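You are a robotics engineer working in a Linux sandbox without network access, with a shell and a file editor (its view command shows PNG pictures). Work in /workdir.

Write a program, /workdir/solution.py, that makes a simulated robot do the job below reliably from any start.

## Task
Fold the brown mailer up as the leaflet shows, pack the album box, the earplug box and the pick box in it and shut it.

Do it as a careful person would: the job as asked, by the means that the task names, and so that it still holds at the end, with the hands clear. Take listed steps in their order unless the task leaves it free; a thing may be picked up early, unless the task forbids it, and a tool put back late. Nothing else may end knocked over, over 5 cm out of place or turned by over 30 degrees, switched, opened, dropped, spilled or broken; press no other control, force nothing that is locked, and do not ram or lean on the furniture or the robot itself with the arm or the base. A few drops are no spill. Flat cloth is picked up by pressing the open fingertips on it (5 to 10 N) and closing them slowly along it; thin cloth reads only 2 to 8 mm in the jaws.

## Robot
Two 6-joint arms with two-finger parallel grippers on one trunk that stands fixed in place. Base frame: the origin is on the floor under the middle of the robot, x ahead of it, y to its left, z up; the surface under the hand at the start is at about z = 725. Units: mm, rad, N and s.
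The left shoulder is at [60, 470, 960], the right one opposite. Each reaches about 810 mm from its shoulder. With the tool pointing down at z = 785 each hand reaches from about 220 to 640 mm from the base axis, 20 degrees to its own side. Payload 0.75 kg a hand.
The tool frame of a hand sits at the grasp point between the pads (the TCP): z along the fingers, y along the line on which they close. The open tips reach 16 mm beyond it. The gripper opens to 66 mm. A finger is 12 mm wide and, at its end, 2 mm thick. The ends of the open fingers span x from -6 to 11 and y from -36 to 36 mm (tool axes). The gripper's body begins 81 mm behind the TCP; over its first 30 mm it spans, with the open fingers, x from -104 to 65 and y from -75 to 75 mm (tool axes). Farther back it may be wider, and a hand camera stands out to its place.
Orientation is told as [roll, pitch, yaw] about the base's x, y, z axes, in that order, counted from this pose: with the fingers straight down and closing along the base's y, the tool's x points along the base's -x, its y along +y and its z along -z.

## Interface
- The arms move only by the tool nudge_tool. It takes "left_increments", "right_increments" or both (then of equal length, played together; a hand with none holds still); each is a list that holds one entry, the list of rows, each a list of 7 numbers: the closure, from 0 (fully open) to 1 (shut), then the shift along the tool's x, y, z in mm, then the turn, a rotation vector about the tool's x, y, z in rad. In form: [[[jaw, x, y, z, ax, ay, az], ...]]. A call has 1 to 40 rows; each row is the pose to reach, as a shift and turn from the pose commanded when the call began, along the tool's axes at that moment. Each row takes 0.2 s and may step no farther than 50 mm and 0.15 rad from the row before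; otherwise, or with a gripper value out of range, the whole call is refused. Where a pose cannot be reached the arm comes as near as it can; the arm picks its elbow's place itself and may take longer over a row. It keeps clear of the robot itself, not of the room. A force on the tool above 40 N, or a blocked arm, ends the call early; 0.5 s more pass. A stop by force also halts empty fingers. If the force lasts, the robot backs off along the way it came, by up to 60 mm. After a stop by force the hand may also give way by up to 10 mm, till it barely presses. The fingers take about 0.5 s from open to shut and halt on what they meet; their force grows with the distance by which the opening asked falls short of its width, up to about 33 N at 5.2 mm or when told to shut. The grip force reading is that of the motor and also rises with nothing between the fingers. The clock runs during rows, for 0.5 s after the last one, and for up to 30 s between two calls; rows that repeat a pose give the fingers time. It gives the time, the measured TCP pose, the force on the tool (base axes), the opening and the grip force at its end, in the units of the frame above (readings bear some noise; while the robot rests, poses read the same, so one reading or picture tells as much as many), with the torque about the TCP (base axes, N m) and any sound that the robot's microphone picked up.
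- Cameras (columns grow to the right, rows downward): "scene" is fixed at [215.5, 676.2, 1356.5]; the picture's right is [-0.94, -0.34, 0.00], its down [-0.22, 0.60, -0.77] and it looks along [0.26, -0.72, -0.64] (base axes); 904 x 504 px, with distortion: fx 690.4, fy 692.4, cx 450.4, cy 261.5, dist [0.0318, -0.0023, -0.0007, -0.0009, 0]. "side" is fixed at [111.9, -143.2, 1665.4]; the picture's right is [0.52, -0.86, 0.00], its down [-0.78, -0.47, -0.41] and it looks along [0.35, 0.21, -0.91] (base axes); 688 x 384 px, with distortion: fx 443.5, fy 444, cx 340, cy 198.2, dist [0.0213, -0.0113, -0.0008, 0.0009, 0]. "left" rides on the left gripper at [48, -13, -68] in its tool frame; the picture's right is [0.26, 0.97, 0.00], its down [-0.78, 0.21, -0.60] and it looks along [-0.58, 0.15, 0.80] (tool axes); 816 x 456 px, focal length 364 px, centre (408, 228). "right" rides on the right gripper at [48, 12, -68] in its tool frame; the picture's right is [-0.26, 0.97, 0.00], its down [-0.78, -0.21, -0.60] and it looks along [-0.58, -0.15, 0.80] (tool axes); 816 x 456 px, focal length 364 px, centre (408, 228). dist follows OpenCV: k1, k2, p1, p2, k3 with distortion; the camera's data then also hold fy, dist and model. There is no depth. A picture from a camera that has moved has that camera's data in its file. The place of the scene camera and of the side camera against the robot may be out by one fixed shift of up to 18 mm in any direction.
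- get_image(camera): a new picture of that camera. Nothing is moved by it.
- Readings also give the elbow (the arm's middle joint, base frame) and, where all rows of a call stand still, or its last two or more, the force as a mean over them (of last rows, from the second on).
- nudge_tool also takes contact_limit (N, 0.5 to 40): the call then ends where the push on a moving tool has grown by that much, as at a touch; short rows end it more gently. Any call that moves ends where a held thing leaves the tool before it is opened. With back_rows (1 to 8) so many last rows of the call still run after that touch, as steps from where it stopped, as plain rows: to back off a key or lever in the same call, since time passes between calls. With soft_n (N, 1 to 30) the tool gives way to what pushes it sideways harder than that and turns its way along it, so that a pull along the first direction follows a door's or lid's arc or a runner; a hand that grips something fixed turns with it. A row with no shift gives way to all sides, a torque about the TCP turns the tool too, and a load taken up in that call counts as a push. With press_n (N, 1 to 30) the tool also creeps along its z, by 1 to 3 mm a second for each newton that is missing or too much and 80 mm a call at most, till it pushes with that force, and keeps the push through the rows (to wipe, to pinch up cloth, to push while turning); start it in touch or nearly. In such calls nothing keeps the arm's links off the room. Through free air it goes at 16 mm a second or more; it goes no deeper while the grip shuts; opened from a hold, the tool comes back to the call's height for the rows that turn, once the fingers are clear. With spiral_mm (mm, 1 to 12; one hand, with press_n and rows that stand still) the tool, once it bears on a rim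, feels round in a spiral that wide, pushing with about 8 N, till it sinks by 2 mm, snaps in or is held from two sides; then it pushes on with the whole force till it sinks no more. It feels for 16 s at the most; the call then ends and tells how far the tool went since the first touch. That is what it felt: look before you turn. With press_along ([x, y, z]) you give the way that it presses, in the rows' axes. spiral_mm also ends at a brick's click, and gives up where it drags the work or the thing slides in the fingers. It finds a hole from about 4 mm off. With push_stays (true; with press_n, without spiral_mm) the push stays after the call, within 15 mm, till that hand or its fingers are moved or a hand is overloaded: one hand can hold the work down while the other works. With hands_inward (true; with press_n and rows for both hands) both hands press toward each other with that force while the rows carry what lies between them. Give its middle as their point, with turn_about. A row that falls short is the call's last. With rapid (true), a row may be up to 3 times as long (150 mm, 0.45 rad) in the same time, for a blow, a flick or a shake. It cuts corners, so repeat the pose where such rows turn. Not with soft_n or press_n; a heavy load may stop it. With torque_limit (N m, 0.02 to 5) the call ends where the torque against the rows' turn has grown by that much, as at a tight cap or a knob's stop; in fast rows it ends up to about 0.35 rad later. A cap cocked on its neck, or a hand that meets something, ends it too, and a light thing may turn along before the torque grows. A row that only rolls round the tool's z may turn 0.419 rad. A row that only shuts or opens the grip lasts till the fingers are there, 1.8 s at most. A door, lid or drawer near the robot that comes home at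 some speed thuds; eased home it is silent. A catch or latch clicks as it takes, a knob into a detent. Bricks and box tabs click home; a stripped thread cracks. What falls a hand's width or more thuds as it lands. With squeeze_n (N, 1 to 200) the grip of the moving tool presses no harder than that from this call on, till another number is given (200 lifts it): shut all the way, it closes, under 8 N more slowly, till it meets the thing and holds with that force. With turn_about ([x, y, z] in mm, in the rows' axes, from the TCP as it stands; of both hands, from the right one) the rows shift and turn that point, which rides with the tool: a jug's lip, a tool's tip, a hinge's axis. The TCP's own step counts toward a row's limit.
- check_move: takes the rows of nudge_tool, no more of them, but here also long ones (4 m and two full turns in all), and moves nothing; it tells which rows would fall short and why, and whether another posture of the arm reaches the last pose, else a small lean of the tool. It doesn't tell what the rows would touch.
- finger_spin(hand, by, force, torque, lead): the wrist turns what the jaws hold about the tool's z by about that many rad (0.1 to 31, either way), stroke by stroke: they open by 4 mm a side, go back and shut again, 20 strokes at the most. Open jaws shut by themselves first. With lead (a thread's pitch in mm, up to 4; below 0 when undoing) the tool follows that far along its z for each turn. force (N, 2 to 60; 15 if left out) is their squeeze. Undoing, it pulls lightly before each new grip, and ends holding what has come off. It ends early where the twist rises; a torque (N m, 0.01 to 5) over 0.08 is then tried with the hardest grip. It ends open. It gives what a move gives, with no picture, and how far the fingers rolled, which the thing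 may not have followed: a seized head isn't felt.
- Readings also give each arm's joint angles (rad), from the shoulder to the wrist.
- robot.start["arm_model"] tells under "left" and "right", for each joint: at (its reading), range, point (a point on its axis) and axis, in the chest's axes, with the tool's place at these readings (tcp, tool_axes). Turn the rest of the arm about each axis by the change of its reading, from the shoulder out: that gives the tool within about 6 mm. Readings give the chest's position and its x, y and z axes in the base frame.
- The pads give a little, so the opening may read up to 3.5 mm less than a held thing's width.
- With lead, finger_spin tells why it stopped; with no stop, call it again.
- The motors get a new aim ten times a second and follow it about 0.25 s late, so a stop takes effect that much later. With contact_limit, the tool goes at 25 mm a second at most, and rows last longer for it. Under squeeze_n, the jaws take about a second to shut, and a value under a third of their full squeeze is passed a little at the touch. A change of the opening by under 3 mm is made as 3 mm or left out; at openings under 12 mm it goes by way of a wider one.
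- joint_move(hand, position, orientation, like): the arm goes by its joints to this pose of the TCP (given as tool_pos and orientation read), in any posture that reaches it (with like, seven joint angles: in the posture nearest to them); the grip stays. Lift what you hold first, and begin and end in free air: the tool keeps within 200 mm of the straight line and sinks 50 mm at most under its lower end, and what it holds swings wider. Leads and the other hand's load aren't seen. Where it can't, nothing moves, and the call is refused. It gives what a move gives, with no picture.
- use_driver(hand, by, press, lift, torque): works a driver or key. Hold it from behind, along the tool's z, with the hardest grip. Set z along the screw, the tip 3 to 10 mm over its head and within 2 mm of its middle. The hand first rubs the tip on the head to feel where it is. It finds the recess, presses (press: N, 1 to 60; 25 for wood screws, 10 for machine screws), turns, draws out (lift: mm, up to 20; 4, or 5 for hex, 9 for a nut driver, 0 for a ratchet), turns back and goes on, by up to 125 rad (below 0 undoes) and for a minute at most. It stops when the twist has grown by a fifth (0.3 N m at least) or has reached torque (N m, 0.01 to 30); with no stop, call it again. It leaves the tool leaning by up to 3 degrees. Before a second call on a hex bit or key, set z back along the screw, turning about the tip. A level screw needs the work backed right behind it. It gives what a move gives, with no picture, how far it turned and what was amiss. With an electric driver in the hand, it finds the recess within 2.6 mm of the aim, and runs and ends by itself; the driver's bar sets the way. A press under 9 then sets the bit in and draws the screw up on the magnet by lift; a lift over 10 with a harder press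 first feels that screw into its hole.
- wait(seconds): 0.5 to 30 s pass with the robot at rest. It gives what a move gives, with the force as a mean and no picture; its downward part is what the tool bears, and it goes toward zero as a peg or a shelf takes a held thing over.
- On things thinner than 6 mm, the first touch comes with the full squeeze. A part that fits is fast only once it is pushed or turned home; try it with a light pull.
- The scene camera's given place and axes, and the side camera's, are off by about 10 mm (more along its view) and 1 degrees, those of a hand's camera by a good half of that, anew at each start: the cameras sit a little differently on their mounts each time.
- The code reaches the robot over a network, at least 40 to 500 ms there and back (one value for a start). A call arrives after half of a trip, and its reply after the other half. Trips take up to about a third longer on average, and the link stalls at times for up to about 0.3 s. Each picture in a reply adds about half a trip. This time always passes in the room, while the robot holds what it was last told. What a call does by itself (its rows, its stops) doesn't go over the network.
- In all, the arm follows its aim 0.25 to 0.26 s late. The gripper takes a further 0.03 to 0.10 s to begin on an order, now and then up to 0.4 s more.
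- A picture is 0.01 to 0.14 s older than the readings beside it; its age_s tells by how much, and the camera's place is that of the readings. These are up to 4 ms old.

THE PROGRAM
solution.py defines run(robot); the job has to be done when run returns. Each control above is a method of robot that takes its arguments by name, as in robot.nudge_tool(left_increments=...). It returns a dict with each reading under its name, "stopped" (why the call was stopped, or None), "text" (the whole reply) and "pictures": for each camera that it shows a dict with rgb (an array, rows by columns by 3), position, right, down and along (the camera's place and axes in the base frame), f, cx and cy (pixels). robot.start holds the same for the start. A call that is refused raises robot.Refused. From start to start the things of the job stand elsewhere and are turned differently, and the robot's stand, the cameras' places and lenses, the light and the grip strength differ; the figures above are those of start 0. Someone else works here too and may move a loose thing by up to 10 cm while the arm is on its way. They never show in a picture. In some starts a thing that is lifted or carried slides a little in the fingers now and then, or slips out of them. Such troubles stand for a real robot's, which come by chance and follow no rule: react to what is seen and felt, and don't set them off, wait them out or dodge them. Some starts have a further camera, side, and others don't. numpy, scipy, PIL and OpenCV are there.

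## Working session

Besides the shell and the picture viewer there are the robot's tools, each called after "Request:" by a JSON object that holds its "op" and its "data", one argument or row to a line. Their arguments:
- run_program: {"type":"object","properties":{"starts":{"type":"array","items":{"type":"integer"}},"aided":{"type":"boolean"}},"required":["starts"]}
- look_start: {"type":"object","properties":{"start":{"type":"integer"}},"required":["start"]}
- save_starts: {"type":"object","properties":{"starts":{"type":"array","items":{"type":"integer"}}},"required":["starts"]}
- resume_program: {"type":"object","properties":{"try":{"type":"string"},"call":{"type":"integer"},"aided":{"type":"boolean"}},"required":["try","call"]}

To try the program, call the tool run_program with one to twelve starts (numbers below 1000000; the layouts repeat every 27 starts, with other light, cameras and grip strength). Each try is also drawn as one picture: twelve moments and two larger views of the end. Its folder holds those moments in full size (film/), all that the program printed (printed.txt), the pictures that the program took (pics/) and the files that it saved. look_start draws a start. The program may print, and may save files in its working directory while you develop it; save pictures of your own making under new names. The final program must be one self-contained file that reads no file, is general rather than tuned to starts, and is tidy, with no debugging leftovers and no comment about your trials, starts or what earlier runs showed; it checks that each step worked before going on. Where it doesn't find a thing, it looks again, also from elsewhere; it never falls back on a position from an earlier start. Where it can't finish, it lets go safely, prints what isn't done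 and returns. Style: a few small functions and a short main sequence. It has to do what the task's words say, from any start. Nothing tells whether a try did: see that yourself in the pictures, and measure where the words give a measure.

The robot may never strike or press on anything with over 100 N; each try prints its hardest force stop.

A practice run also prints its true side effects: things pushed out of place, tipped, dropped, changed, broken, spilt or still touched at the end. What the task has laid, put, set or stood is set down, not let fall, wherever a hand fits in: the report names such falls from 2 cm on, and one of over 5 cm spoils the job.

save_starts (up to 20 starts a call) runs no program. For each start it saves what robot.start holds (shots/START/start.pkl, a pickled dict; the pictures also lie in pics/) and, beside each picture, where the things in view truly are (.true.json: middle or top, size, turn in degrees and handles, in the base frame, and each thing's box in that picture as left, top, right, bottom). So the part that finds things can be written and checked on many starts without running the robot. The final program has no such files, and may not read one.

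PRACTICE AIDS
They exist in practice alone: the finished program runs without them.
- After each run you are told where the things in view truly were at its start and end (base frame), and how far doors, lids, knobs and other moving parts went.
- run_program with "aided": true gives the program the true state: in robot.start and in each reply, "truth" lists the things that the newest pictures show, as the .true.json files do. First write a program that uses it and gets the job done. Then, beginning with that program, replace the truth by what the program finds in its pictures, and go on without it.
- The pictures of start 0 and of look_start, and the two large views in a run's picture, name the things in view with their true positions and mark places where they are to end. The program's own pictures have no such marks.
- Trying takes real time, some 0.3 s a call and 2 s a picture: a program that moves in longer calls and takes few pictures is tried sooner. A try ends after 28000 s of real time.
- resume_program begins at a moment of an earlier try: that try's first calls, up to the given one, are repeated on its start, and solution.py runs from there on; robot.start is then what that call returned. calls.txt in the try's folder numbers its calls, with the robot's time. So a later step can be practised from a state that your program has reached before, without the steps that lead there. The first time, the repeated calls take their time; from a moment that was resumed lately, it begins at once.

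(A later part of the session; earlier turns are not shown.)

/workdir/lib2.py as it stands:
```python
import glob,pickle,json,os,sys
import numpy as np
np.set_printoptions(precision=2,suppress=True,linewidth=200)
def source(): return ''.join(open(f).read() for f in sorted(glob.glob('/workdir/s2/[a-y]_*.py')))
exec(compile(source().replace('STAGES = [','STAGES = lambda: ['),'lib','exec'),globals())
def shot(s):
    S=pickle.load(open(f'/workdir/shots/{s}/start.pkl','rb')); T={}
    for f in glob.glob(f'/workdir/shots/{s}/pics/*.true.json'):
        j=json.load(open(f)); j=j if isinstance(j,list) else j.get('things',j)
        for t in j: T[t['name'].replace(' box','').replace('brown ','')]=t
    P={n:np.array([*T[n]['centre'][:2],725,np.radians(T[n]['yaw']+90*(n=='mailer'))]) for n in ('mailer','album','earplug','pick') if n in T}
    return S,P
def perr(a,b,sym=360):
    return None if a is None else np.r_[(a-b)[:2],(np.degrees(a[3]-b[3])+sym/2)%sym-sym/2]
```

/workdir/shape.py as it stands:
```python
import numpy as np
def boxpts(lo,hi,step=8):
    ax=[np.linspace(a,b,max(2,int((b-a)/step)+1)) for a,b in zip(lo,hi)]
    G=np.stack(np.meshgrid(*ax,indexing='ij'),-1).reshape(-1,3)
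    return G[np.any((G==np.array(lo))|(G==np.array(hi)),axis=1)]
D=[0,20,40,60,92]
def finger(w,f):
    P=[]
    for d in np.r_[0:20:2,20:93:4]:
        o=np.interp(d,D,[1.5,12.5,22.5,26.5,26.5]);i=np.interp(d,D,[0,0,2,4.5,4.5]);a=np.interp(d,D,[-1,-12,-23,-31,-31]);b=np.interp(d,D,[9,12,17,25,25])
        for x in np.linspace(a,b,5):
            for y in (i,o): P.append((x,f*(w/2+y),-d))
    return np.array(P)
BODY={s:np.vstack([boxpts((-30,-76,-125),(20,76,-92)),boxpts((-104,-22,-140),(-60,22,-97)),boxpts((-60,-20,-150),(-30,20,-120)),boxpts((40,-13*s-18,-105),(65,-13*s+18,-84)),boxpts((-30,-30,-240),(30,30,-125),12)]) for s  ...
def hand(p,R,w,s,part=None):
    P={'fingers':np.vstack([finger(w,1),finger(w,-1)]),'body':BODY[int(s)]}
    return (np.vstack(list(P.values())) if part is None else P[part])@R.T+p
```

```bash
cd /workdir; sed -n 330,620p s2/f_ops.py
```

```text
    arm.move([on_side(arm, z, 36) for z in (100, 58)], 150, free=True)
    arm.move([on_side(arm, 58, 0)], 200, hold=3, squeeze_n=8)
    arm.move([on_side(arm, 58, 0, 4)])


def on_flap(arm, hold, lid, angle, width=0, out=0, down=0):
    """The fingers astride of one of the lid's flaps."""
    flap, spot, bearing, sign = hold
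    toward = np.cos(np.radians(bearing)), np.sin(np.radians(bearing)), 0
    own = np.array([(0, 0, 0), toward, (0, 0, 1)]) + (*spot, CARD / 2)
    place, behind, inside = folded({"back": 89, "lid": lid, flap: angle}, flap, own) * [1, arm.side, 1]
    y, z = (inside - place) * arm.side * sign, place - behind
    return at(arm.body.mailer, place - out * z, np.c_[np.cross(y, z), y, z], width, push=(0, 0, -down))


def fold_flap(arm, hold, lid, top):
    """Pinches a flap of the lid, folds it to the top angle with the lid at that angle, and lets it spring back in the grip."""
    angles, flap = arm.body.angles, hold[0] if hold[0] == "tuck" else ("wing", arm.side)
    arm.move([on_flap(arm, hold, np.interp(a, (0, 45), (angles["lid"], lid)), a) for a in np.linspace(angles.get(flap, 0), top, 9)], 200, hold=8)
    arm.move([on_flap(arm, hold, lid, a) for a in np.linspace(top, top - 48, 5)], 200)
    angles.update({flap: top - 48, "lid": lid})


def pinch_flap(arm, hold):
    lid, angle = arm.body.angles["lid"], arm.body.angles.get(hold[0] if hold[0] == "tuck" else ("wing", arm.side), 0)
    first = on_flap(arm, hold, lid, angle, 66, 45)
    arm.travel(off(arm, first, -30, 50))
    arm.move([first, on_flap(arm, hold, lid, angle, 66)], 150, free=True)
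    arm.move([on_flap(arm, hold, lid, angle)], 80, hold=2, squeeze_n=200)


def release_flap(arm, then, out=55):
    opened = off(arm, arm.goal)._replace(width=22.0)
    drawn = opened._replace(p=opened.p - out * opened.R[:, 2])
    arm.move([opened, drawn], 120)
    arm.move([off(arm, drawn, *then)], 200)


def on_wing(arm, lid, angle, r, force=0.0):
    place, push = face({"back": 89, "lid": lid, WING: angle}, WING, (179, 72 + r), force)
    return way(arm, place, (0, 58, 90), push=push)


def lead_wings_in(driver, pusher):
    """One hand swings the lid down by the wing that it pinches, while the other one holds the other wing in."""
    def both(rows):
        return {driver: [on_flap(driver, DRIVING_HOLD, lid, 52 + 44 * t, down=down) for lid, t, down in rows],
                pusher: [on_wing(pusher, lid, 62 + 35 * t, 33, 2 * t) for lid, t, down in rows]}
    body, start = driver.body, driver.body.angles["lid"]
    first = on_wing(pusher, start, 35, 36)
    pusher.travel(off(pusher, first, v=50))
    pusher.move([first, on_wing(pusher, start, 58, 34)], free=True)
    body.move(both([(start, t, 4) for t in (0, 0.3, 0.6, 1)]), hold=2, rest=False)
    body.move(both([(a, 1, 4) for a in np.linspace(start, 10, 4)] + [(20, 1, 3), (28, 1, 3), (36, 1, 2), (44, 1, 2)]), 80, hold=2, rest=False)
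    body.move({pusher: [off(pusher, pusher.goal, v=70, z=10)], driver: [on_flap(driver, DRIVING_HOLD, 44, 90, down=2)]})
    body.angles.update({"lid": 42, ("wing", 1): 88, ("wing", -1): 88})


def on_lid(arm, angle, r, force=0.0, over=0.0):
    place, push = face({"back": 90, "lid": angle}, "lid", (120 + r, 0), 1)
    return way(arm, place - over * push, (-30, 40, 62), push=force * push)


def back_lid(arm):
    """Sets the fingertips behind the lid's crease, where they keep the mailer from tipping."""
    lid = arm.body.angles["lid"]
    arm.travel(off(arm, on_lid(arm, lid, 24, over=20), -20, 130, 70))
    arm.move([on_lid(arm, lid, 24, over=over) for over in (20, 0)], free=True)


def before_tuck(arm, lid, tuck, force=0.0, over=0.0):
    place, push = face({"back": 90, "lid": lid, "tuck": tuck}, "tuck", (np.interp(tuck, (60, 110), (264, 256)), 0), 1)
    return way(arm, place - over * push, (0, 54, 180), push=force * push)


def tuck_in(arm, presser):
    """One hand holds the tuck flap in till its end is behind the front wall; the other one presses the lid down."""
    body, lid, tuck = arm.body, arm.body.angles["lid"], arm.body.angles["tuck"]
    first, stop = before_tuck(arm, lid, tuck, over=25), way(arm, (-52, 0, 55), (0, 54, 180))
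    body.travel({arm: off(arm, first, 20, 70, 70), presser: off(presser, on_lid(presser, lid, 70, over=20), -20, 130, 30)})
    body.move({arm: [first], presser: [on_lid(presser, lid, 70, over=over) for over in (20, 3)]}, 120, free=True)
    rows = [(lid, tuck, 1), ((lid + 42) / 2, (tuck + 85) / 2, 1.5), (42, 85, 1.5)]
    body.move({arm: [before_tuck(arm, *row) for row in rows], presser: [on_lid(presser, a, 70, over=2) for a, _, _ in rows]}, 40, rest=False)
    body.move({arm: [before_tuck(arm, 43, a, 2) for a in (98, 107, 115)], presser: [on_lid(presser, 43, 70, 2.5)]}, 40, hold=2, rest=False)
    body.move({arm: [before_tuck(arm, a, 112, 2) for a in (50, 57)], presser: [on_lid(presser, a, 70, 4) for a in (51, 59)]}, 30, hold=3, rest=False)
    arm.move([off(arm, arm.goal, -26, 0, 2), off(arm, stop, -10), stop], 60)
    presser.move([on_lid(presser, a, 70, 4) for a in (66, 74, 82, 91)] + [on_lid(presser, 92, 70, 7)], 40, hold=5)
    body.move({presser: [on_lid(presser, 90, 70, over=10), off(presser, on_lid(presser, 90, 70, over=90), v=130)],
               arm: [off(arm, stop, -12, 0, 10), off(arm, stop, 0, 70, 110)]}, 120)
    body.angles.update({"lid": 90, "tuck": 88})


# ---------------------------------------------------------------- the boxes

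GRIP_HEIGHT = 6.0
HAND_CORNERS = np.array([(-104, 0, -97), (65, 0, -84), (20, 76, -95), (20, -76, -95), (-30, 76, -95), (-30, -76, -95)])
LEAFLET_X, LEAFLET_SLOPE, LEAFLET_HALF, TRUNK_X, TRUNK_Z = 585, np.radians(60), 310, 180, 833
PARKING_X = {"earplug": 510, "pick": 610, "album": 500}


class Lost(Failed):
    """A box is not where it should be."""


def find_boxes(body, names):
    """Looks over the table, from one place after another, till these boxes are found."""
    missing = set(names)
    for place in OVERVIEWS:
        body.travel({arm: overview(arm, place) for arm in body.arms})
        views = look_round(body, *body.arms)
        body.table = table_middle(views) if body.table is None else body.table
        for name in list(missing):
            pose = spot(views, name, abs(PLAN[..., 1] - body.table) < TABLE_HALF)
            pose = pose if pose is None else fit_box(views, name, pose)
            if pose is not None:
                body.boxes[name] = pose
                missing.remove(name)
        if not missing:
            return
    raise Failed("not found: the " + " and the ".join(name + " box" for name in missing))


def sight_box(arm, name):
    """Looks at a box from close by; returns by how much (mm) it lies elsewhere than was thought."""
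    old = arm.body.boxes[name]
    pose = fit_box([look(arm.body, arm.hand)], name, old)
    if pose is None:
        raise Lost(f"the {name} box is not where it was seen")
    pose[3] = old[3] + (pose[3] - old[3] + np.pi / 2) % np.pi - np.pi / 2
    arm.body.boxes[name] = pose
    return np.linalg.norm((pose - old) * [1, 1, 0, 40])


def grasp_at(pose, hold, height=0.0):
    """The hand over a box; near the trunk it leans away a little."""
    yaw, lean, turn = hold
    away = rz(-pose[3] - turn) @ ry(np.interp(pose[0], (250, 300), (0.14, 0))) @ rz(pose[3] + turn)
    return at(pose + [0, 0, 0, turn], (0, 0, GRIP_HEIGHT + height), away @ tool(yaw, lean, 180), 66)


def room(arm, pose, hold):
    """How easily the arm reaches a box with this hold, clear of the leaflet and the trunk; from 0 up it does."""
    low, high = grasp_at(pose, hold), grasp_at(pose, hold, 90)
    x, y, z = (low.p + HAND_CORNERS @ low.R.T).T
    leaflet = np.maximum((z - TABLE_Z) * np.cos(LEAFLET_SLOPE) - (x - max(LEAFLET_X, pose[0] + 40)) * np.sin(LEAFLET_SLOPE), abs(y - arm.body.table) - LEAFLET_HALF)
    return min(arm.ease(low) - 5, arm.ease(high) - 5, max(leaflet.min() / 20, -4), np.maximum(x - TRUNK_X, z - TRUNK_Z).min(), 0.8)


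def hold_for(arm, name):
    """The first hold (the hand's yaw and lean on the box, and the box's end) that has room."""
    kinds = [(0, 0), (0, 20)] if name == "album" else [(180, 10), (180, 17), (180, 25), (0, 25)]
    return max(((yaw, lean, turn) for yaw, lean in kinds for turn in (0, np.pi)), key=lambda hold: room(arm, arm.body.boxes[name], hold))


def check_grip(arm, name):
    if abs(arm.width - BOXES[name][1] + 1.5) > 5:
        raise Lost(f"the {name} box is not in the fingers")


def pick_up(arm, name, height):
    """Looks at a box from that height, takes it by its long sides, and returns the hold."""
    boxes = arm.body.boxes
    for _ in range(3):
        hold = hold_for(arm, name)
        arm.travel(grasp_at(boxes[name], hold, 90))
        arm.move([grasp_at(boxes[name], hold, height)], 150, free=True)
        if sight_box(arm, name) < 12:
            arm.move([grasp_at(boxes[name], hold, z) for z in (20, 0)], 120, free=True)
            arm.move([arm.goal._replace(width=0.0)], 200, hold=3, squeeze_n=15)
            arm.move([off(arm, arm.goal, z=45)], 150)
            check_grip(arm, name)
            return hold
        arm.move([off(arm, arm.goal, z=90 - height)], 150)
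    raise Lost(f"the {name} box does not lie still")


def slipped(arm, name, hold):
    """Looks at the held box; returns how it has shifted and turned in the tool's axes, or None if it sits badly."""
    grasp, (p, R) = grasp_at(BENCH, hold), arm.pose()
    own = (placed(BENCH, box_solid(name)) - grasp.p) @ grasp.R

    def slip(x):
        return np.array([x[0], 0, x[1]]), ry(np.radians(x[2]))
    trials = [varied(3, i, np.arange(-5, 6) * step) for i, step in enumerate((4, 2, 5))]
    x, share = fit([look(arm.body, arm.hand)], name, lambda x: [p + (own @ slip(x)[1].T + slip(x)[0]) @ R.T], np.zeros(3), np.array([5, 2, 4]), trials)
    return slip(x) if share > 0.5 and abs(x[0]) < 14 and abs(x[2]) < 9 else None


def lower(arm, name, path):
    """Takes the held box down the end of a path, lets go of it and goes back along the whole path."""
    arm.move([step._replace(width=0.0) for step in path[-3:-1]], 100, free=True)
    arm.move([path[-1]._replace(width=0.0)], 60)
    check_grip(arm, name)
    path = [step._replace(width=BOXES[name][1] + 7.0) for step in path[::-1]]
    arm.move(path[:1], 400, hold=2)
    arm.move(path, 130)


def way_down(pose, hold):
    return [grasp_at(pose, hold, z)._replace(width=0.0) for z in (45, 28, 10, 1)]


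def set_down(arm, name, hold, path):
    """Carries the held box along the path, allowing for how it sits in the fingers; one that sits badly goes back."""
    arm.travel(path[0])
    arm.move(path[1:-2], 150, free=True)
    check_grip(arm, name)
    slip = slipped(arm, name, hold)
    if slip is None:
        back = way_down(arm.body.boxes[name], hold)
        arm.move(path[-3::-1], 150)
        arm.travel(back[0])
        lower(arm, name, back)
        raise Lost(f"the {name} box slid in the fingers")
    shift, turn = slip
    lower(arm, name, path[:-3] + [step._replace(p=step.p - step.R @ turn.T @ shift, R=step.R @ turn.T) for step in path[-3:]])


def way_in(arm, name, hold):
    """The path that takes a held box into the tray, onto those before it."""
    height = CARD + 16 * list(BOXES).index(name) + GRIP_HEIGHT + 2
    if name == "album":
        R, u, height = ry(np.radians(-9)) @ tool(-90 * arm.side, hold[1], 90 * arm.side), 6, height + 6
    else:
        lean = 22 if hold[0] == 0 else min(hold[1], 12)
        R, u, height = tool(hold[0], lean, 180), 4, height + 40 * np.sin(np.radians(hold[1] - lean))
    path = [at(arm.body.mailer, (u - back, 0, z), R, 0) for back, z in ((6, 110), (0, 95), (0, height + 10), (0, height))]
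    return [off(arm, path[0], -20, 210, 0), *path]


def grown(cells, by):
    return cv2.dilate(cells, cv2.getStructuringElement(cv2.MORPH_ELLIPSE, (2 * (by // CELL) + 1,) * 2))


def first_site(body):
    return np.array([np.clip(body.mailer[0], 285, 335), 0, TABLE_Z, 0])


def work_area(body):
    """The cells of the plan that the blank and the hands will sweep."""
    site = first_site(body)
    far = max(site[0] + 145, 435)
    hands = mirrored([(200, 285), (310, 285), (310, 385), (405, 385), (405, 265), (far, 265), (far, 190), (560, 190), (640, 150)])
    swept = [on_plan(pose, OUTLINE) for pose in np.linspace(body.mailer, site, 12)] + [on_plan(np.zeros(4), hands)]
    return grown(np.max(swept, axis=0), 12)


def footprint(name, pose):
    """The cells that a box covers, and those that the fingers need beside it."""
    return on_plan(pose, box_outline(name)), on_plan(pose, mirrored([(-14, 42), (14, 42)]))


def free_place(arm, name, hold):
    """A pose beside the work where a box can be set down with this hold, or None."""
    body, aside = arm.body, abs(PLAN[..., 1] - arm.body.table)
    others, fingers = np.max([footprint(other, pose) for other, pose in body.boxes.items() if other != name], axis=0)
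    taken = np.any([work_area(body), grown(others, 8), fingers, aside > TABLE_HALF, (aside < LEAFLET_HALF) & (PLAN[..., 0] > LEAFLET_X)], axis=0)
    places = [np.array([x, v * arm.side, TABLE_Z, np.radians(yaw)]) for x in range(470, 650, 10) for v in range(230, 400, 10) for yaw in range(0, 360, 30)]
    places.sort(key=lambda pose: np.linalg.norm(pose[:2] - (PARKING_X[name], 300 * arm.side)) + 20 * (1 - np.cos(pose[3] + hold[2])))
    for pose in places:
        box, beside = footprint(name, pose)
        if not (taken & box | others & beside).any() and room(arm, pose, hold) > 0:
            return pose


def way_aside(arm, name, hold):
    pose = free_place(arm, name, hold)
    if pose is None:
        raise Failed(f"there is no free place for the {name} box")
    return way_down(pose, hold)


def arm_for(body, name):
    return body.left if body.boxes[name][1] > 0 else body.right


def carry(body, name, path_for):
    """Moves a box with the nearer hand, and looks for it anew if it gets lost."""
    for height in (32, 32, 50, 24, 40):
        arm = arm_for(body, name)
        body.travel({arm: overview(arm) for arm in body.arms})
        try:
            hold = pick_up(arm, name, height)
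            return set_down(arm, name, hold, path_for(arm, name, hold))
        except (Lost, Stopped) as problem:
            print("Trying again:", problem)
            back_off(arm)
            find_boxes(body, [name])
    raise Failed(f"the {name} box could not be moved")
```

```bash
cd /workdir; cat s2/g_main.py s2/z_dev.py; cat build2.py
```

```text
# ---------------------------------------------------------------- the job

SURVEY = [((-10, 125, 120), (-90, 0, 0)), ((-20, 130, 130), (-80, 25, 110)), ((-30, 110, 130), (-10, 0, 0)),
          ((0, 100, 130), (0, 25, 80)), ((50, 110, 130), (-120, 15, 20)), ((30, 160, 150), (-90, 12, -90))]


def find_blank(body):
    for place in OVERVIEWS:
        for arm in body.arms:
            body.jump(arm, overview(arm, place))
        body.mailer = spot(look_round(body, *body.arms), "mailer")
        if body.mailer is not None:
            body.mailer[3] = (body.mailer[3] + np.pi) % (2 * np.pi) - np.pi
            return
    raise Failed("the blank was not found")


def calibrate_arms(body):
    """Each hand looks at the blank from several sides; tells whether all views agree."""
    sightings, site = [], body.mailer.copy()
    site[0], site[3] = max(site[0], 300), np.clip(site[3], -0.2, 0.2)
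    for arm in body.arms:
        park = arm.goal
        for number, ((u, v, z), (yaw, lean, toward)) in enumerate(SURVEY):
            arm.travel(at(site, (u, v * arm.side, z), tool(yaw * arm.side, lean, toward * arm.side), 66), 180)
            view = look(body, arm.hand)
            sightings.append((view, match_blank(view, body.mailer, (20, 10, 5, 3, 3) if number else (40, 30, 20, 10, 5, 3, 3))))
            misfit = calibrate(body, sightings)
        arm.travel(park)
    print("misfit", misfit, [len(edges[0]) for _, edges in sightings])
    return misfit < 1.5


def survey(body):
    """Finds the blank, and calibrates the arms and the fixed cameras on its rim."""
    for _ in range(3):
        find_blank(body)
        if calibrate_arms(body):
            for name in list(body.cameras):
                view = look(body, name)
                found = len(match_blank(view, body.mailer, (24, 16, 10, 5, 3, 3))[0])
                body.cameras[name] = view.c, view.R
                print(name, found)
                if found < 100:
                    del body.cameras[name]
            return
        for arm in body.arms:
            arm.errors = np.zeros(14)
    raise Failed("the cameras could not be calibrated")


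def clear_room(body):
    """Sets aside the boxes that lie where the blank is to be folded."""
    find_boxes(body, BOXES)
    names = [name for name in BOXES if (work_area(body) & footprint(name, body.boxes[name])[0]).any()]
    cramped = {arm_for(body, name) for name in names if free_place(arm_for(body, name), name, hold_for(arm_for(body, name), name)) is None}
    for name in BOXES:
        if name in names or arm_for(body, name) in cramped:
            carry(body, name, way_aside)
            find_boxes(body, [name])


def until(body, action, lookers, needs):
    """Does a step, again if need be, till the pictures show its creases at the needed angles."""
    for _ in range(3):
        action()
        retire(*lookers)
        inspect(body, lookers, needs)
        if all(low <= body.angles[crease] <= high for crease, (low, high) in needs.items()):
            return
    raise Failed(f"these creases did not stay folded: {list(needs)}")


def slide_to(body, goal, take_hold, within):
    for _ in range(4):
        miss = abs(body.mailer - goal)
        if max(miss[0], miss[1], 200 * miss[3]) < within:
            return
        take_hold()
        drag(body, goal)
        let_go(*body.arms)
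        retire(*body.arms)
        inspect(body, body.arms)
    raise Failed("the blank could not be slid into place")


def lift_wall(body, wall, least):
    left, right = body.arms
    until(body, lambda: prise_ear(left, right, wall), body.arms, {(wall + " ear", 1): (12, 90)})
    until(body, lambda: raise_wall(left, right, wall), body.arms, {wall: (least, 100)})


def lift_back(body):
    retire(*body.arms)
    inspect(body, body.arms)
    slide_to(body, first_site(body), lambda: press(body.arms, (84, 98), (-90, 25, 90), 44, (0, 0, -8)), 20)
    lift_wall(body, "back", 22)


def slide_to_bench(body):
    slide_to(body, BENCH, lambda: press_side(*body.arms, force=8), 10)


def lift_front(body):
    slide_to_bench(body)
    lift_wall(body, "front", 52)


def stand_walls(body):
    left, right = body.arms
    slide_to_bench(body)
    press_side(right)
    until(body, lambda: swing_lid(left), [left], {"back": (60, 100)})
    until(body, lambda: overfold(left, "back"), [left], {"back": (79, 110)})
    until(body, lambda: overfold(left, "front"), [left], {"front": (80, 110)})
    let_go(right)
    retire(right)
    inspect(body, body.arms)


def fold_ears(body):
    slide_to_bench(body)
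    for arm, holder in (body.arms, body.arms[::-1]):
        grip_front(holder)
        inspect(body, [arm])
        for wall in END:
            until(body, lambda: fold_ear(arm, wall), [arm], {(wall + " ear", arm.side): (52, 110)})
        if arm is body.left:
            leave_front(holder)
            retire(holder)
            inspect(body, body.arms)


def roll_right(body):
    left, right = body.arms
    until(body, lambda: raise_side(right, left), [right], {("outer", -1): (25, 70)})
    if body.angles["back"] < 82:
        until(body, lambda: stand_back(right, 85), [right], {"back": (81, 100)})
    roll_side(right)
    right.move([astride(right, 7, 0, push=10)], 200, squeeze_n=200)
    leave_front(left)
    retire(left)
    inspect(body, [left])
    until(body, lambda: open_lid(left), [left], {"lid": (-60, -12)})
    leave_side(right)
    retire(right)
    inspect(body, body.arms)


def roll_left(body):
    left, right = body.arms
    grip_front(right)
    inspect(body, [left])
    until(body, lambda: raise_side(left, right), [left], {("outer", 1): (25, 70)})
    roll_side(left)
    left.move([astride(left, 7, 0, push=10)], 200, squeeze_n=200)
    leave_front(right)
    retire(right)
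    leave_side(left)
    retire(left)
    inspect(body, body.arms)


def pack(body):
    for name in BOXES:
        carry(body, name, way_in)
        retire(*body.arms)
        inspect(body, body.arms)


def fold_wings(body):
    left, right = body.arms
    grip_side(right)
    inspect(body, [left], ["lid"])
    pinch_flap(left, WING_HOLD)
    fold_flap(left, WING_HOLD, -15, 120)
    release_flap(left, (-20, 120, 0))
    leave_side(right)
    retire(*body.arms)
    inspect(body, body.arms, ["lid", WING])
    grip_side(left)
    inspect(body, [right], ["lid"])
    pinch_flap(right, DRIVING_HOLD)
    fold_flap(right, DRIVING_HOLD, -12, 100)
    leave_side(left)
    retire(left)
    inspect(body, [left], [WING])
    lead_wings_in(right, left)
    retire(left)
    inspect(body, [left], ["lid", WING])


def shut(body):
    left, right = body.arms
    pinch_flap(left, TUCK_HOLD)
    release_flap(right, (0, 50, 25), 48)
    back_lid(right)
    fold_flap(left, TUCK_HOLD, 43, 98)
    release_flap(left, (40, 40, 110))
    right.move([on_lid(right, 30, 24, over=25), off(right, on_lid(right, 30, 24, over=25), -10, 140, 70)], 150)
    retire(*body.arms)
    inspect(body, body.arms, ["lid", "tuck"])
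    tuck_in(left, right)
    retire(*body.arms)
    inspect(body, body.arms, ["lid"])


STAGES = [survey, clear_room, lift_back, lift_front, stand_walls, fold_ears, roll_right, roll_left, pack, fold_wings, shut]


def run(robot):
    body = Body(robot)
    for stage in STAGES:
        stage(body)


# ================================================================ development only
import pickle, base64, sys, time


class Logged:
    def __init__(self, robot):
        self.r = robot; self.start = dict(robot.start); self.Refused = robot.Refused
        self.start.setdefault("pictures", {})
        self.log = [("start", {}, self.slim(robot.start))]
        self.truth = {}
        self.see(robot.start)
    def see(self, r):
        for t in r.get("truth") or []:
            self.truth[key_of(t["name"])] = dict(t, call=len(self.log) - 1)
    def slim(self, r):
        o = {k: v for k, v in r.items() if k != "pictures"}
        o["pictures"] = {c: {a: b for a, b in p.items() if a != "rgb"} for c, p in (r.get("pictures") or {}).items()}
        return o
    def __getattr__(self, name):
        def call(**k):
            names, f = [], sys._getframe(1)
            while f and len(names) < 14: names.append(f.f_code.co_name); f = f.f_back
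            where = "/".join(n for n in names[:names.index("run") if "run" in names else None][::-1] if n[0] != "<" and n not in ("send", "move", "until", "dev_stage"))
            try:
                r = getattr(self.r, name)(**k)
            except Exception as e:
                self.log.append((name, k, {"refused": str(e), "where": where})); raise
            self.log.append((name, k, dict(self.slim(r), where=where))); self.see(r)
            if r.get("stopped"): print(len(self.log) - 1, where, "STOP", r["stopped"][:70])
            return r
        return call
    def note(self, tag, **k):
        self.log[-1][2].setdefault("notes", []).append((tag, pickle.loads(pickle.dumps(k))))


def key_of(name):
    n = name.replace("brown mailer ", "").replace("brown ", "").replace(" box", "").replace("wall top", "top").replace(" wall", "").replace(" flap", "").replace("lid wing", "wing")
    for hand, s in SIDE.items():
        if n.startswith(hand + " "): return n[len(hand) + 1:], s
    return n


def short(k):
    return k if isinstance(k, str) else "LR"[k[1] < 0] + k[0].replace("front ear", "fe").replace("back ear", "be")


def state_of(body):
    return dict({k: v for k, v in vars(body).items() if k not in ("robot", "arms", "left", "right")},
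                arms={a.hand: {k: tuple(v) if k == "goal" else v for k, v in vars(a).items() if k != "body"} for a in body.arms})


def restore(body, state):
    vars(body).update({k: v for k, v in state.items() if k != "arms"})
    for a in body.arms:
        vars(a).update(state["arms"][a.hand]); a.goal = Step(*a.goal)


def true_mailer(robot):
    m = robot.truth["mailer"]
    return np.array([m["centre"][0], m["centre"][1], TABLE_Z, np.radians((m["yaw"] + 270) % 360 - 180)])


def noted(function, tag):
    def wrapped(first, *a, **k):
        body = getattr(first, "body", first); before, call = pickle.loads(pickle.dumps(state_of(body))), len(body.robot.log)
        args = [[x.hand for x in v] if isinstance(v, (list, tuple)) and v and isinstance(v[0], Arm) else v for v in a]
        result = "raised"
        try:
            result = function(first, *a, **k)
            return result
        finally:
            body.robot.note(tag, before=before, after=state_of(body), hand=getattr(first, "hand", None), args=args, first=call, result=result, truth=body.robot.truth)
    return wrapped


def guided(function):
    def wrapped(body, lookers, creases=()):
        robot, first, prior = body.robot, len(body.robot.log), dict(body.angles)
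        try:
            function(body, lookers, creases)
        except Failed as e:
            if not AIDED: raise
            print(first, e)
        if AIDED and "mailer" in robot.truth:
            body.mailer = true_mailer(robot) + body.offset
            body.angles = {**prior, **{k: t["now"] for k, t in robot.truth.items() if "now" in t and t["call"] >= first and (k in prior or k in creases or abs(t["now"]) > 3)}}
            missing = [k for k in creases if robot.truth.get(k, {}).get("call", -1) < first]
            if missing: print(first, "no truth for", missing)
    return wrapped


inspect = guided(noted(inspect, "inspect"))
sight_box, slipped, find_boxes = noted(sight_box, "sight"), noted(slipped, "slipped"), noted(find_boxes, "find")
real_run = run


def dev_stage(stage):
    def wrapped(body):
        body.robot.note("checkpoint", name=stage.__name__, state=state_of(body))
        if stage.__name__ == UNTIL: raise KeyboardInterrupt
        stage(body)
        if stage.__name__ == "survey" and "mailer" in body.robot.truth:
            body.offset = (body.mailer - true_mailer(body.robot)) * [1, 1, 0, 1]
    wrapped.__name__, wrapped.__doc__ = stage.__name__, stage.__doc__
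    return wrapped


def run(robot):
    global STAGES, Body
    robot, Plain = Logged(robot), Body
    np.set_printoptions(precision=1, suppress=True, linewidth=200)
    def Body(robot):
        body = Plain(robot)
        if BLOB: restore(body, pickle.loads(base64.b64decode(BLOB)))
        return body
    names = [s.__name__ for s in STAGES]
    STAGES = [dev_stage(s) for s in STAGES[names.index(STAGE) if BLOB else 0:]]
    try:
        real_run(robot)
    except KeyboardInterrupt:
        pass
    except Failed as e:
        print("FAILED", len(robot.log) - 1, robot.log[-1][2].get("where"), e)
    except Exception:
        import traceback; print(traceback.format_exc().replace('^', '').replace('~', '')[-600:])
    finally:
        print("cpu", round(time.process_time()))
        pickle.dump(robot.log, open("log.pkl", "wb"))
# build2.py [final] [aided] [until=stage] [from=run:stage]
import sys,pickle,glob,base64
A=dict((a.split('=')+[1])[:2] for a in sys.argv[1:])
src=''.join(open(f).read() for f in sorted(glob.glob('/workdir/s2/[a-y]_*.py')))
if 'final' not in A:
    blob=stage=None
    if 'from' in A:
        run,stage=A['from'].split(':'); d=glob.glob(f'/workdir/runs/{run}*')[0]; L=pickle.load(open(d+'/log.pkl','rb'))
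        for i,(n,k,r) in enumerate(L):
            for tag,c in r.get('notes',[]):
                if tag=='checkpoint' and c['name']==stage and blob is None: blob=base64.b64encode(pickle.dumps(c['state'])).decode(); at=i
        last=int(open(d+'/calls.txt').read().split('\n')[-2].split()[0]); print('try',d.split('/')[-1],'call',last-(len(L)-1-at))
    src+=open('/workdir/s2/z_dev.py').read()+f'\n\nAIDED = {"aided" in A}\nUNTIL = {A.get("until")!r}\nBLOB = {blob!r}\nSTAGE = {stage!r}\n'
open('/workdir/solution.py','w').write(src); compile(src,'solution.py','exec')
```

```bash
cd /workdir; cat dry2.py; cat rl.py; cat an3.py; cat re3.py; ls runs | tail -15
```

```text
# dry run of s2 on a kinematic stand-in: reach, clearance warnings, low-height map
import lib2
from lib2 import *
import shape
from scipy.spatial import cKDTree
def cloud(pose, angles, step=8):
    out=[]
    for name,(parent,crease,direction,outline) in PANELS.items():
        key=(name,step)
        if key not in cloud.c:
            lo,hi=outline.min(0),outline.max(0); G=np.stack(np.meshgrid(*[np.linspace(a,b,int((b-a)/step)+2) for a,b in zip(lo,hi)]),-1).reshape(-1,2)
            G=G[[cv2.pointPolygonTest(outline.astype(np.float32),tuple(map(float,g)),True)>-0.5 for g in G]]
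            cloud.c[key]=np.c_[G,np.full(len(G),1.4)]
        out.append(placed(pose,folded(angles,name,cloud.c[key])))
    return np.vstack(out)
cloud.c={}
class Fake:
    class Refused(Exception): pass
    def __init__(s,start):
        s.start=dict(start); s.last=dict(start); s.n=0; s.t=0; s.warn={}; s.tag=''; s.body=None
        s.sent={h:fk(h,joints_of(start,h)) for h in SIDE}; s.w={h:start[h+'_gripper_width'] for h in SIDE}
        s.low=np.full(PLAN.shape[:2],999.); s.map=True; s.trace=[]
    def reply(s):
        r=dict(s.last); r['stopped']=None; r['text']=''; r['time']=s.t; r['heard']='click'; r['pictures']={}
        for h in SIDE:
            q=ik(h,*s.sent[h]); k=-SIDE[h]; r[h+'_joint angles']=[k*q[0],q[1],0,q[2],k*q[3],q[4],k*q[5]]; r[h+'_gripper_width']=s.w[h]
        s.n+=1; return r
    def check(s,warn,moving,tree):
        P={}
        def note(k,v): warn[k]=min(warn.get(k,1e9),v)
        for h in SIDE:
            p,R=s.sent[h]; q=ik(h,p,R); w=np.linalg.norm(p-HAND*R[:,2]-shoulder(h))
            P[h]=X=shape.hand(p+16*R[:,2],R,s.w[h],SIDE[h])
            if h not in moving: continue
            if w>590: note(h+' reach',605-w)
            m=np.minimum(q-JOINT_RANGE[:,0],JOINT_RANGE[:,1]-q)
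            for j in np.flatnonzero(m<0.1): note(f'{h} j{j}',np.degrees(m[j]))
            if q[4]<0.12: note(h+' wrist straight',np.degrees(q[4]))
            d=np.linalg.norm(np.c_[np.maximum(X[:,0]-180,0),np.maximum(X[:,2]-833,0)],axis=1).min()
            if d<15: note(h+' platform',d)
            L=X[abs(X[:,1])<330]
            if len(L):
                d=(-(L[:,0]-585)*0.866+(L[:,2]-725)*0.5)[L[:,2]<1000]
                if len(d) and d.min()<10: note(h+' leaflet',d.min())
            z=shape.hand(p+16*R[:,2],R,s.w[h],SIDE[h],'body')[:,2].min()-725
            if z<10: note(h+' body-table',z)
            if tree is not None:
                d=tree.query(X,distance_upper_bound=20)[0].min()
                if d<14: note(h+' travel-mailer',d)
                if X[:,2].min()<725+25: note(h+' travel-low',X[:,2].min()-725)
            if s.map:
                ij=np.round((X[:,:2]-PLAN[0,0,:2])/CELL).astype(int); ok=(ij>=0).all(1)&(ij<PLAN.shape[:2]).all(1)
                np.minimum.at(s.low,tuple(ij[ok].T),X[ok,2]-725)
        d=cKDTree(P['left']).query(P['right'],distance_upper_bound=30)[0].min()
        if d<20: note('hands',d)
    def nudge_tool(s,left_increments=None,right_increments=None,**k):
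        rows={h:r[0] for h,r in (('left',left_increments),('right',right_increments)) if r}; s0=dict(s.sent); warn={}
        names=[]; f=sys._getframe()
        while f: names.append(f.f_code.co_name); f=f.f_back
        travel='travel' in names
        names=[n for n in names if n not in ('nudge_tool','send','move','travel','<lambda>','until','<module>','dry','<listcomp>')]
        tree=cKDTree(cloud(s.body.mailer,s.body.angles)) if travel and s.body.mailer is not None else None
        for i in range(len(next(iter(rows.values())))):
            for h in rows:
                r=rows[h][i]; p,R=s0[h]; new=(p+R@r[1:4],R@rotmat(r[4:7]))
                if np.linalg.norm(new[0]-s.sent[h][0])>50 or np.linalg.norm(rotvec(s.sent[h][1].T@new[1]))>0.15: warn[h+' STEP']=i
                s.sent[h]=new; s.w[h]=66*(1-r[0])
            s.check(warn,rows,tree); s.t+=0.2
        s.t+=0.8
        for k,v in warn.items(): s.warn.setdefault(k,[]).append(('/'.join(names[::-1][:1]+names[:1])+f'#{s.n+1}',round(float(v))))
        return s.reply()
    def joint_move(s,hand,position,orientation,**k):
        s.sent[hand]=(np.array(position),Rotation.from_euler('xyz',orientation).as_matrix()@DOWN); s.t+=3; return s.reply()
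    def wait(s,seconds): s.t+=seconds; return s.reply()
    def dev_box(s,*a): pass
def dry(s,stages,mailer=None,show=True):
    S,P=shot(s); f=Fake(S); lib2.Arm.aim=lambda s,q,*a:q; lib2.inspect=lambda *a,**k:None; lib2.sight_box=lambda *a:0; lib2.slipped=lambda *a:(np.zeros(3),np.eye(3)); lib2.check_grip=lambda *a:None
    f.body=body=Body(f); body.mailer=P.pop('mailer'); body.boxes=P; body.table=0
    if mailer is not None: body.mailer=np.array(mailer,float)
    for arm in body.arms: body.jump(arm, Step(np.array([330, 300 * arm.side, 930.0]), tool(-60 * arm.side), 66.0))
    for st in stages:
        f.map=st!='pack'; t=f.t; getattr(lib2,st)(body)
        if show: print(st,round(f.t-t),end='; ')
    if show:
        print('\ntime',round(f.t),'calls',f.n)
        for k,v in f.warn.items(): print('!!',k,' '.join(f'{a}:{b}' for a,b in v)[:400])
    return f
ALL='lift_back lift_front stand_walls fold_ears roll_right roll_left pack fold_wings shut'.split()
if __name__=='__main__':
    f=dry(21,ALL,(285,40,725,0.2)); g=dry(21,ALL[:1],(335,30,725,-0.2))
    np.save('low.npy',np.array([f.low,g.low]))
# loads a dev run: log with picture files, views with the state at that time
import lib2
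from lib2 import *
_z=open('/workdir/s2/z_dev.py').read(); exec(_z[:_z.index('def noted(')],globals())
def load(run):
    d=glob.glob(f'/workdir/runs/{run}*')[0]; L=pickle.load(open(d+'/log.pkl','rb')); by={}
    for f in sorted(glob.glob(d+'/pics/*.png')): by.setdefault(f[:-4].split('_')[-1],[]).append(f)
    last={}
    for n,k,r in L:
        if 'left_tool_pos' in r: last=r
        r['reading']=last
    for n,k,r in L[::-1]:
        for c,p in r.get('pictures',{}).items():
            if by.get(c): p['file']=by[c].pop()
    return L
def notes(L,tag): return [(i,c) for i,(n,k,r) in enumerate(L) for t,c in r.get('notes',[]) if t==tag]
class Stub:
    def __init__(s,L): s.start=dict(L[0][2])
def body_at(L,state):
    b=Body(Stub(L)); restore(b,pickle.loads(pickle.dumps(state))); return b
def views_of(L,b,first,last):
    V={}
    for n,k,r in L[first:last+1]:
        if n=='get_image':
            c=k['camera']; p=dict(r['pictures'][c]); p['rgb']=cv2.imread(p['file'])[:,:,::-1].copy()
            arm={'left':b.left,'right':b.right}.get(c)
            if arm: arm.read(r['reading'])
            v=View(p,arm,b.cameras.get(c)); v.rgb=p['rgb']; v.name=c; V.setdefault(c,v)
    return V
def draw(v,solids,colour=(0,0,255),im=None):
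    im=v.rgb[:,:,::-1].copy() if im is None else im
    for s in solids:
        P=np.int32(v.project(s)*8); n=len(P)//2
        cv2.polylines(im,[P[:n],P[n:]] if n<5 and np.linalg.norm(s[0]-s[n])>5 else [P[:n]],True,colour,1,cv2.LINE_AA,3)
    return im
def evid(v): return np.uint8(np.dstack([v.evidence[...,1]*255,v.evidence[...,0]*200,v.evidence[...,0]*255]))
def grid(ims,cols,name,w=600):
    ims=[cv2.resize(i,(w,w*456//816),interpolation=cv2.INTER_AREA) for i in ims]; ims+=[ims[0]*0]*(-len(ims)%cols)
    cv2.imwrite('/workdir/pics/'+name+'.png',np.vstack([np.hstack(ims[i:i+cols]) for i in range(0,len(ims),cols)]))
def tpose(t,name):
    m=t[name]; return np.array([*m['centre'][:2],725,np.radians((m['yaw']+90*(name=='mailer')+180)%360-180)])
# an3.py run : vision errors against truth
from rl import *
def show(run,tags=('find','sight','slipped','inspect')):
    L=load(run); print('==',run)
    for i,(n,k,r) in enumerate(L):
        for tag,c in r.get('notes',[]):
            if tag not in tags: continue
            a,t=c['after'],c['truth']; off=a.get('offset',np.zeros(4))*[1,1,0,0]
            if tag=='find': print(i,'find',np.round(a['table']),{n:perr(p-off,tpose(t,n),180).round(1).tolist() for n,p in a['boxes'].items() if n in t})
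            if tag=='sight': n=c['args'][0]; print(i,'sight',n,c['result'] if isinstance(c['result'],str) else round(c['result'],1),perr(a['boxes'][n]-off,tpose(t,n),180))
            if tag=='slipped':
                n=c['args'][0]; R=c['result']; print(i,'slipped',n,R if not isinstance(R,tuple) else (R[0].round(1).tolist(),np.degrees(rotvec(R[1]))[1].round(1)),'true',t[n]['centre'],t[n]['tilt'],'w',r['reading'][c['hand']+'_gripper_width'])
            if tag=='inspect':
                o=f"{i} {L[c['first']-1][2].get('where','').split('/')[1:2]} {''.join(h[0] for h in c['args'][0])} {'RAISED ' if c['result']=='raised' else ''}"
                if 'mailer' in t: o+=f"M{t['mailer']['centre'][0]:.0f},{t['mailer']['centre'][1]:.0f},{t['mailer']['yaw']+90:.0f} e{perr(a['mailer']-a.get('offset',0),tpose(t,'mailer')).round(1).tolist()} "
                for key in PANELS:
                    tr=t.get(key,{}); tr=tr.get('now') if tr.get('call',-1)>=c['first'] else None; e=a['angles'].get(key)
                    if key not in a['fast'] and (e is not None or tr and abs(tr)>4): o+=f"{short(key)}={'?' if tr is None else round(tr)}/{'-' if e is None else round(e)} "
                print(o)
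if __name__=='__main__':
    for run in sys.argv[1:]: show(run)
# re3.py runs : repeats the fits of logged runs with the present code
from rl import *
import time
def redo(run,tags):
    L=load(run); print('==',run)
    for i,(n,k,r) in enumerate(L):
        for tag,c in r.get('notes',[]):
            if tag not in tags: continue
            b=body_at(L,c['before']); V=views_of(L,b,c['first'],i); t=c['truth']; off=getattr(b,'offset',np.zeros(4))
            lib2.look=lambda body,cam:V[cam]; arm={'left':b.left,'right':b.right}.get(c['hand']); t0=time.time()
            try:
                if tag=='sight': n=c['args'][0]; d=sight_box(arm,n); print(i,'sight',n,round(d,1),perr(b.boxes[n]-off*[1,1,0,0],tpose(t,n),180))
                if tag=='slipped': R=slipped(arm,*c['args']); print(i,'slipped',c['args'][0],R and (R[0].round(1).tolist(),np.degrees(rotvec(R[1]))[1].round(1)))
                if tag=='inspect':
                    cr=c['args'][1] if len(c['args'])>1 else (); vs=[V[x] for x in V if x in CAMS]
                    pose,ang,share=fit_mailer(b,vs,cr); b.angles.update(ang)
                    o=f"{i} {(L[c['first']-1][2].get('where','')+'/').split('/')[1][:9]} {''.join(h[0] for h in c['args'][0])} s{share:.2f} {time.time()-t0:.1f}s "
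                    if 'mailer' in t: o+=f"e{perr(pose-off,tpose(t,'mailer')).round(1).tolist()} "
                    for key in ang:
                        tr=t.get(key,{}); tr=tr.get('now') if tr.get('call',-1)>=c['first'] else None
                        o+=f"{short(key)}={'?' if tr is None else round(tr)}/{round(ang[key])} "
                    print(o)
            except Failed as e: print(i,tag,e)
CAMS=os.environ.get('CAMS','scene side left right').split()
if __name__=='__main__':
    for run in sys.argv[2:]: redo(run,sys.argv[1].split(','))
037_start21
038_start21
039_start21
040_start21
041_start21
042_start21
044_start14
044_start2
044_start9
045_start0
045_start12
045_start18
045_start20
045_start3
045_start9
```

```bash
cd /workdir; time python3 dry2.py; cat lib2.py; cat shape.py
```

```text
lift_back 86; lift_front 94; stand_walls 94; fold_ears 115; roll_right 85; roll_left 76; pack 136; fold_wings 111; shut 82; 
time 884 calls 254
!! hands lift_front/raise_wall#53:1 lift_front/raise_wall#54:3 lift_front/raise_wall#55:1 roll_right/roll_side#123:20 roll_left/roll_side#152:20
!! left leaflet stand_walls/swing_lid#63:5 stand_walls/overfold#68:4 pack/pick_up#178:8
!! left j1 stand_walls/overfold#68:1 stand_walls/overfold#69:3
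!! right leaflet pack/pick_up#163:1 pack/pick_up#164:-15 pack/pick_up#165:0 pack/pick_up#166:9
!! left travel-mailer pack/set_down#181:2
!! right platform shut/release_flap#236:8 shut/release_flap#237:11
!! left platform shut/tuck_in#251:2 shut/tuck_in#253:4
lift_back 86; 
time 92 calls 30
import glob,pickle,json,os,sys
import numpy as np
np.set_printoptions(precision=2,suppress=True,linewidth=200)
def source(): return ''.join(open(f).read() for f in sorted(glob.glob('/workdir/s2/[a-y]_*.py')))
exec(compile(source().replace('STAGES = [','STAGES = lambda: ['),'lib','exec'),globals())
def shot(s):
    S=pickle.load(open(f'/workdir/shots/{s}/start.pkl','rb')); T={}
    for f in glob.glob(f'/workdir/shots/{s}/pics/*.true.json'):
        j=json.load(open(f)); j=j if isinstance(j,list) else j.get('things',j)
        for t in j: T[t['name'].replace(' box','').replace('brown ','')]=t
    P={n:np.array([*T[n]['centre'][:2],725,np.radians(T[n]['yaw']+90*(n=='mailer'))]) for n in ('mailer','album','earplug','pick') if n in T}
    return S,P
def perr(a,b,sym=360):
    return None if a is None else np.r_[(a-b)[:2],(np.degrees(a[3]-b[3])+sym/2)%sym-sym/2]
import numpy as np
def boxpts(lo,hi,step=8):
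    ax=[np.linspace(a,b,max(2,int((b-a)/step)+1)) for a,b in zip(lo,hi)]
    G=np.stack(np.meshgrid(*ax,indexing='ij'),-1).reshape(-1,3)
    return G[np.any((G==np.array(lo))|(G==np.array(hi)),axis=1)]
D=[0,20,40,60,92]
def finger(w,f):
    P=[]
    for d in np.r_[0:20:2,20:93:4]:
        o=np.interp(d,D,[1.5,12.5,22.5,26.5,26.5]);i=np.interp(d,D,[0,0,2,4.5,4.5]);a=np.interp(d,D,[-1,-12,-23,-31,-31]);b=np.interp(d,D,[9,12,17,25,25])
        for x in np.linspace(a,b,5):
            for y in (i,o): P.append((x,f*(w/2+y),-d))
    return np.array(P)
BODY={s:np.vstack([boxpts((-30,-76,-125),(20,76,-92)),boxpts((-104,-22,-140),(-60,22,-97)),boxpts((-60,-20,-150),(-30,20,-120)),boxpts((40,-13*s-18,-105),(65,-13*s+18,-84)),boxpts((-30,-30,-240),(30,30,-125),12)]) for s in (1,-1)}
def hand(p,R,w,s,part=None):
    P={'fingers':np.vstack([finger(w,1),finger(w,-1)]),'body':BODY[int(s)]}
    return (np.vstack(list(P.values())) if part is None else P[part])@R.T+p
real	0m26.781s
user	0m26.887s
sys	0m0.072s
```

```bash
cd /workdir; ls src s2_old; grep -n "def raise_wall" -A32 s2_old/*.py | head -80; grep -n "def lift_front" -A22 s2_old/*.py | head -60
```

```text
s2_old:
a_kin.py
b_model.py
c_motion.py
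d_vision.py
e_find.py
f_ops.py
g_main.py

src:
common.py
devlog.py
exp1.py
exp10.py
exp11.py
exp12.py
exp13.py
exp14.py
exp15.py
exp16.py
exp17.py
exp18.py
exp19.py
exp2.py
exp20.py
exp3.py
exp4.py
exp5.py
exp6.py
exp7.py
exp8.py
exp9.py
kin.py
model.py
motion.py
ops.py
vision.py
s2_old/f_ops.py:93:def raise_wall(arm, holder, wall):
s2_old/f_ops.py-94-    """Slides a finger under the raised ear and swings the wall up."""
s2_old/f_ops.py-95-    def low(v, z, push=NONE):
s2_old/f_ops.py-96-        return way(arm, (104 * END[wall], v, z), (0, 53, 90), 60, 1, push)
s2_old/f_ops.py-97-    press([holder], (-10, 25), (-90, 25, 90), 46, (0, -1, -16))
s2_old/f_ops.py-98-    arm.travel(low(150, 50))
s2_old/f_ops.py-99-    arm.move([low(142, 25), low(142, 4)], 150, free=True)
s2_old/f_ops.py-100-    arm.move([low(110, 2), low(90, 1.5, (0, -1, -1)), under_wall(arm, wall, 0)], 45, rest=False)
s2_old/f_ops.py-101-    arm.move([under_wall(arm, wall, a) for a in np.linspace(4, 72, 18)], 50, rest=False)
s2_old/f_ops.py-102-    arm.move([off(arm, under_wall(arm, wall, a)) for a in (65, 45, 24)], 100)
s2_old/f_ops.py-103-    let_go(holder)
s2_old/f_ops.py-104-    arm.body.angles[wall] = 30
s2_old/f_ops.py-105-    if wall == "front":
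s2_old/f_ops.py-106-        press_side(holder)
s2_old/f_ops.py-107-        arm.move([under_wall(arm, wall, a) for a in np.linspace(35, 130, 11)], 60, hold=4, rest=False)
s2_old/f_ops.py-108-        arm.move([off(arm, under_wall(arm, wall, a)) for a in (115, 95, 75, 55)], 120)
s2_old/f_ops.py-109-        let_go(holder)
s2_old/f_ops.py-110-        arm.body.angles[wall] = 65
s2_old/f_ops.py-111-    arm.move([off(arm, arm.goal, v=65, z=10), off(arm, arm.goal, v=95, z=40)], 150)
s2_old/f_ops.py-112-
s2_old/f_ops.py-113-
s2_old/f_ops.py-114-def swing_lid(arm):
s2_old/f_ops.py-115-    """Swings the back wall over by the far end of the lid."""
s2_old/f_ops.py-116-    def behind(angle, force):
s2_old/f_ops.py-117-        place, push = face({"back": angle}, "tuck", (232, 52), force)
s2_old/f_ops.py-118-        return way(arm, place, (-np.clip(angle, 0, 95), 60, 90), 40, 1, push)
s2_old/f_ops.py-119-    start = arm.body.angles["back"] - 5
s2_old/f_ops.py-120-    first, last = behind(start, 0), behind(66, 0)
s2_old/f_ops.py-121-    arm.travel(off(arm, first, -70, 130, 50))
s2_old/f_ops.py-122-    arm.move([off(arm, first, v=50), first], 200, free=True)
s2_old/f_ops.py-123-    arm.move([behind(a, 0.7) for a in np.linspace(start + 2, 135, 9)], 130, hold=6, rest=False)
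s2_old/f_ops.py-124-    arm.move([behind(a, 0) for a in np.linspace(135, 66, 6)] + [off(arm, last, v=95), off(arm, last, -70, 140)], 200)
s2_old/f_ops.py-125-    arm.body.angles["back"] = 70
s2_old/g_main.py:66:def lift_front(body):
s2_old/g_main.py-67-    slide_to(body, BENCH, lambda: press_side(*body.arms, force=8), 9)
s2_old/g_main.py-68-    lift_wall(body, "front", 52)
s2_old/g_main.py-69-
s2_old/g_main.py-70-
s2_old/g_main.py-71-def stand_walls(body):
s2_old/g_main.py-72-    left, right = body.arms
s2_old/g_main.py-73-    press_side(right)
s2_old/g_main.py-74-    until(body, lambda: swing_lid(left), [left], {"back": (60, 100)})
s2_old/g_main.py-75-    until(body, lambda: overfold(left, "back"), [left], {"back": (79, 110)})
s2_old/g_main.py-76-    until(body, lambda: overfold(left, "front"), [left], {"front": (80, 110)})
s2_old/g_main.py-77-    let_go(right)
s2_old/g_main.py-78-    retire(right)
s2_old/g_main.py-79-    inspect(body, body.arms)
s2_old/g_main.py-80-
s2_old/g_main.py-81-
s2_old/g_main.py-82-def fold_ears(body):
s2_old/g_main.py-83-    for arm, holder in (body.arms, body.arms[::-1]):
s2_old/g_main.py-84-        grip_front(holder)
s2_old/g_main.py-85-        inspect(body, [arm])
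s2_old/g_main.py-86-        for wall in END:
s2_old/g_main.py-87-            until(body, lambda: fold_ear(arm, wall), [arm], {(wall + " ear", arm.side): (52, 110)})
s2_old/g_main.py-88-        if arm is body.left:
```

```bash
cd /workdir; python3 an3.py 045_start0 045_start12 045_start18 | grep -v -E "find|sight|slipped" | cut -c1-200
```

```text
== 045_start0
104 ['lift_back'] lr M312,42,7 e[-0.2, -0.1, -0.1] 
114 ['lift_back'] lr M313,-5,0 e[1.1, 0.8, -0.5] 
128 ['lift_back'] lr M314,-4,0 e[1.0, 1.3, -0.5] Lbe=23/25 
143 ['lift_back'] lr M314,-3,-1 e[1.0, -0.6, 0.2] back=?/33 Lbe=24/23 
153 ['lift_front'] lr M363,-8,-1 e[0.7, 2.2, -0.4] back=?/30 Lbe=24/26 
167 ['lift_front'] lr M363,-8,-1 e[0.7, 2.9, -0.5] back=?/30 Lfe=24/24 Lbe=24/25 
189 ['lift_front'] lr M395,-15,-12 e[1.1, 2.2, -0.2] front=41/40 back=?/30 Lfe=25/27 Lbe=?/26 
211 ['lift_front'] lr M415,-21,-20 e[1.4, 2.8, 0.3] front=?/52 back=?/30 Lfe=25/26 Lbe=24/28 
222 ['stand_walls'] l M416,-20,-20 e[1.4, 2.6, 0.1] front=52/52 back=30/31 Lfe=?/27 Lbe=24/22 
230 ['stand_walls'] l M416,-20,-20 e[1.2, 3.2, 0.2] front=52/52 back=30/30 Lfe=25/25 Lbe=?/23 
238 ['stand_walls'] l M416,-20,-20 e[1.2, 3.5, 0.2] front=52/52 back=30/30 Lfe=25/24 Lbe=?/24 
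== 045_start12
== 045_start18
77 ['lift_back'] lr M270,165,-30 e[0.3, -0.7, -0.0] 
87 ['lift_back'] lr M279,27,-8 e[1.8, 1.3, 0.2] 
97 ['lift_back'] lr M282,-4,1 e[2.4, 1.2, 0.3] 
111 ['lift_back'] lr M282,-3,1 e[2.8, 0.7, 0.3] Lbe=24/22 
126 ['lift_back'] lr M283,-3,0 e[3.2, 0.7, 0.8] back=?/33 Lbe=25/25 
136 ['lift_front'] lr M359,-5,-1 e[2.4, 2.1, 0.9] back=?/29 Lbe=24/25 
150 ['lift_front'] lr M359,-4,-1 e[2.7, 2.3, 0.8] back=?/30 Lfe=24/27 Lbe=24/27 
172 ['lift_front'] lr M390,-9,-11 e[2.7, 1.7, 0.1] front=?/41 back=?/29 Lfe=25/28 Lbe=24/25 
183 ['stand_walls'] l M391,-8,-11 e[2.4, 0.7, 0.1] front=42/-4 back=30/29 Lfe=?/27 Lbe=?/22 
191 ['stand_walls'] l M391,-8,-11 e[2.1, 1.3, 0.1] front=42/41 back=30/29 Lfe=?/26 Lbe=?/22 
199 ['stand_walls'] l M391,-8,-11 e[2.4, 1.4, 0.1] front=42/41 back=30/29 Lfe=25/26 Lbe=24/23 
```

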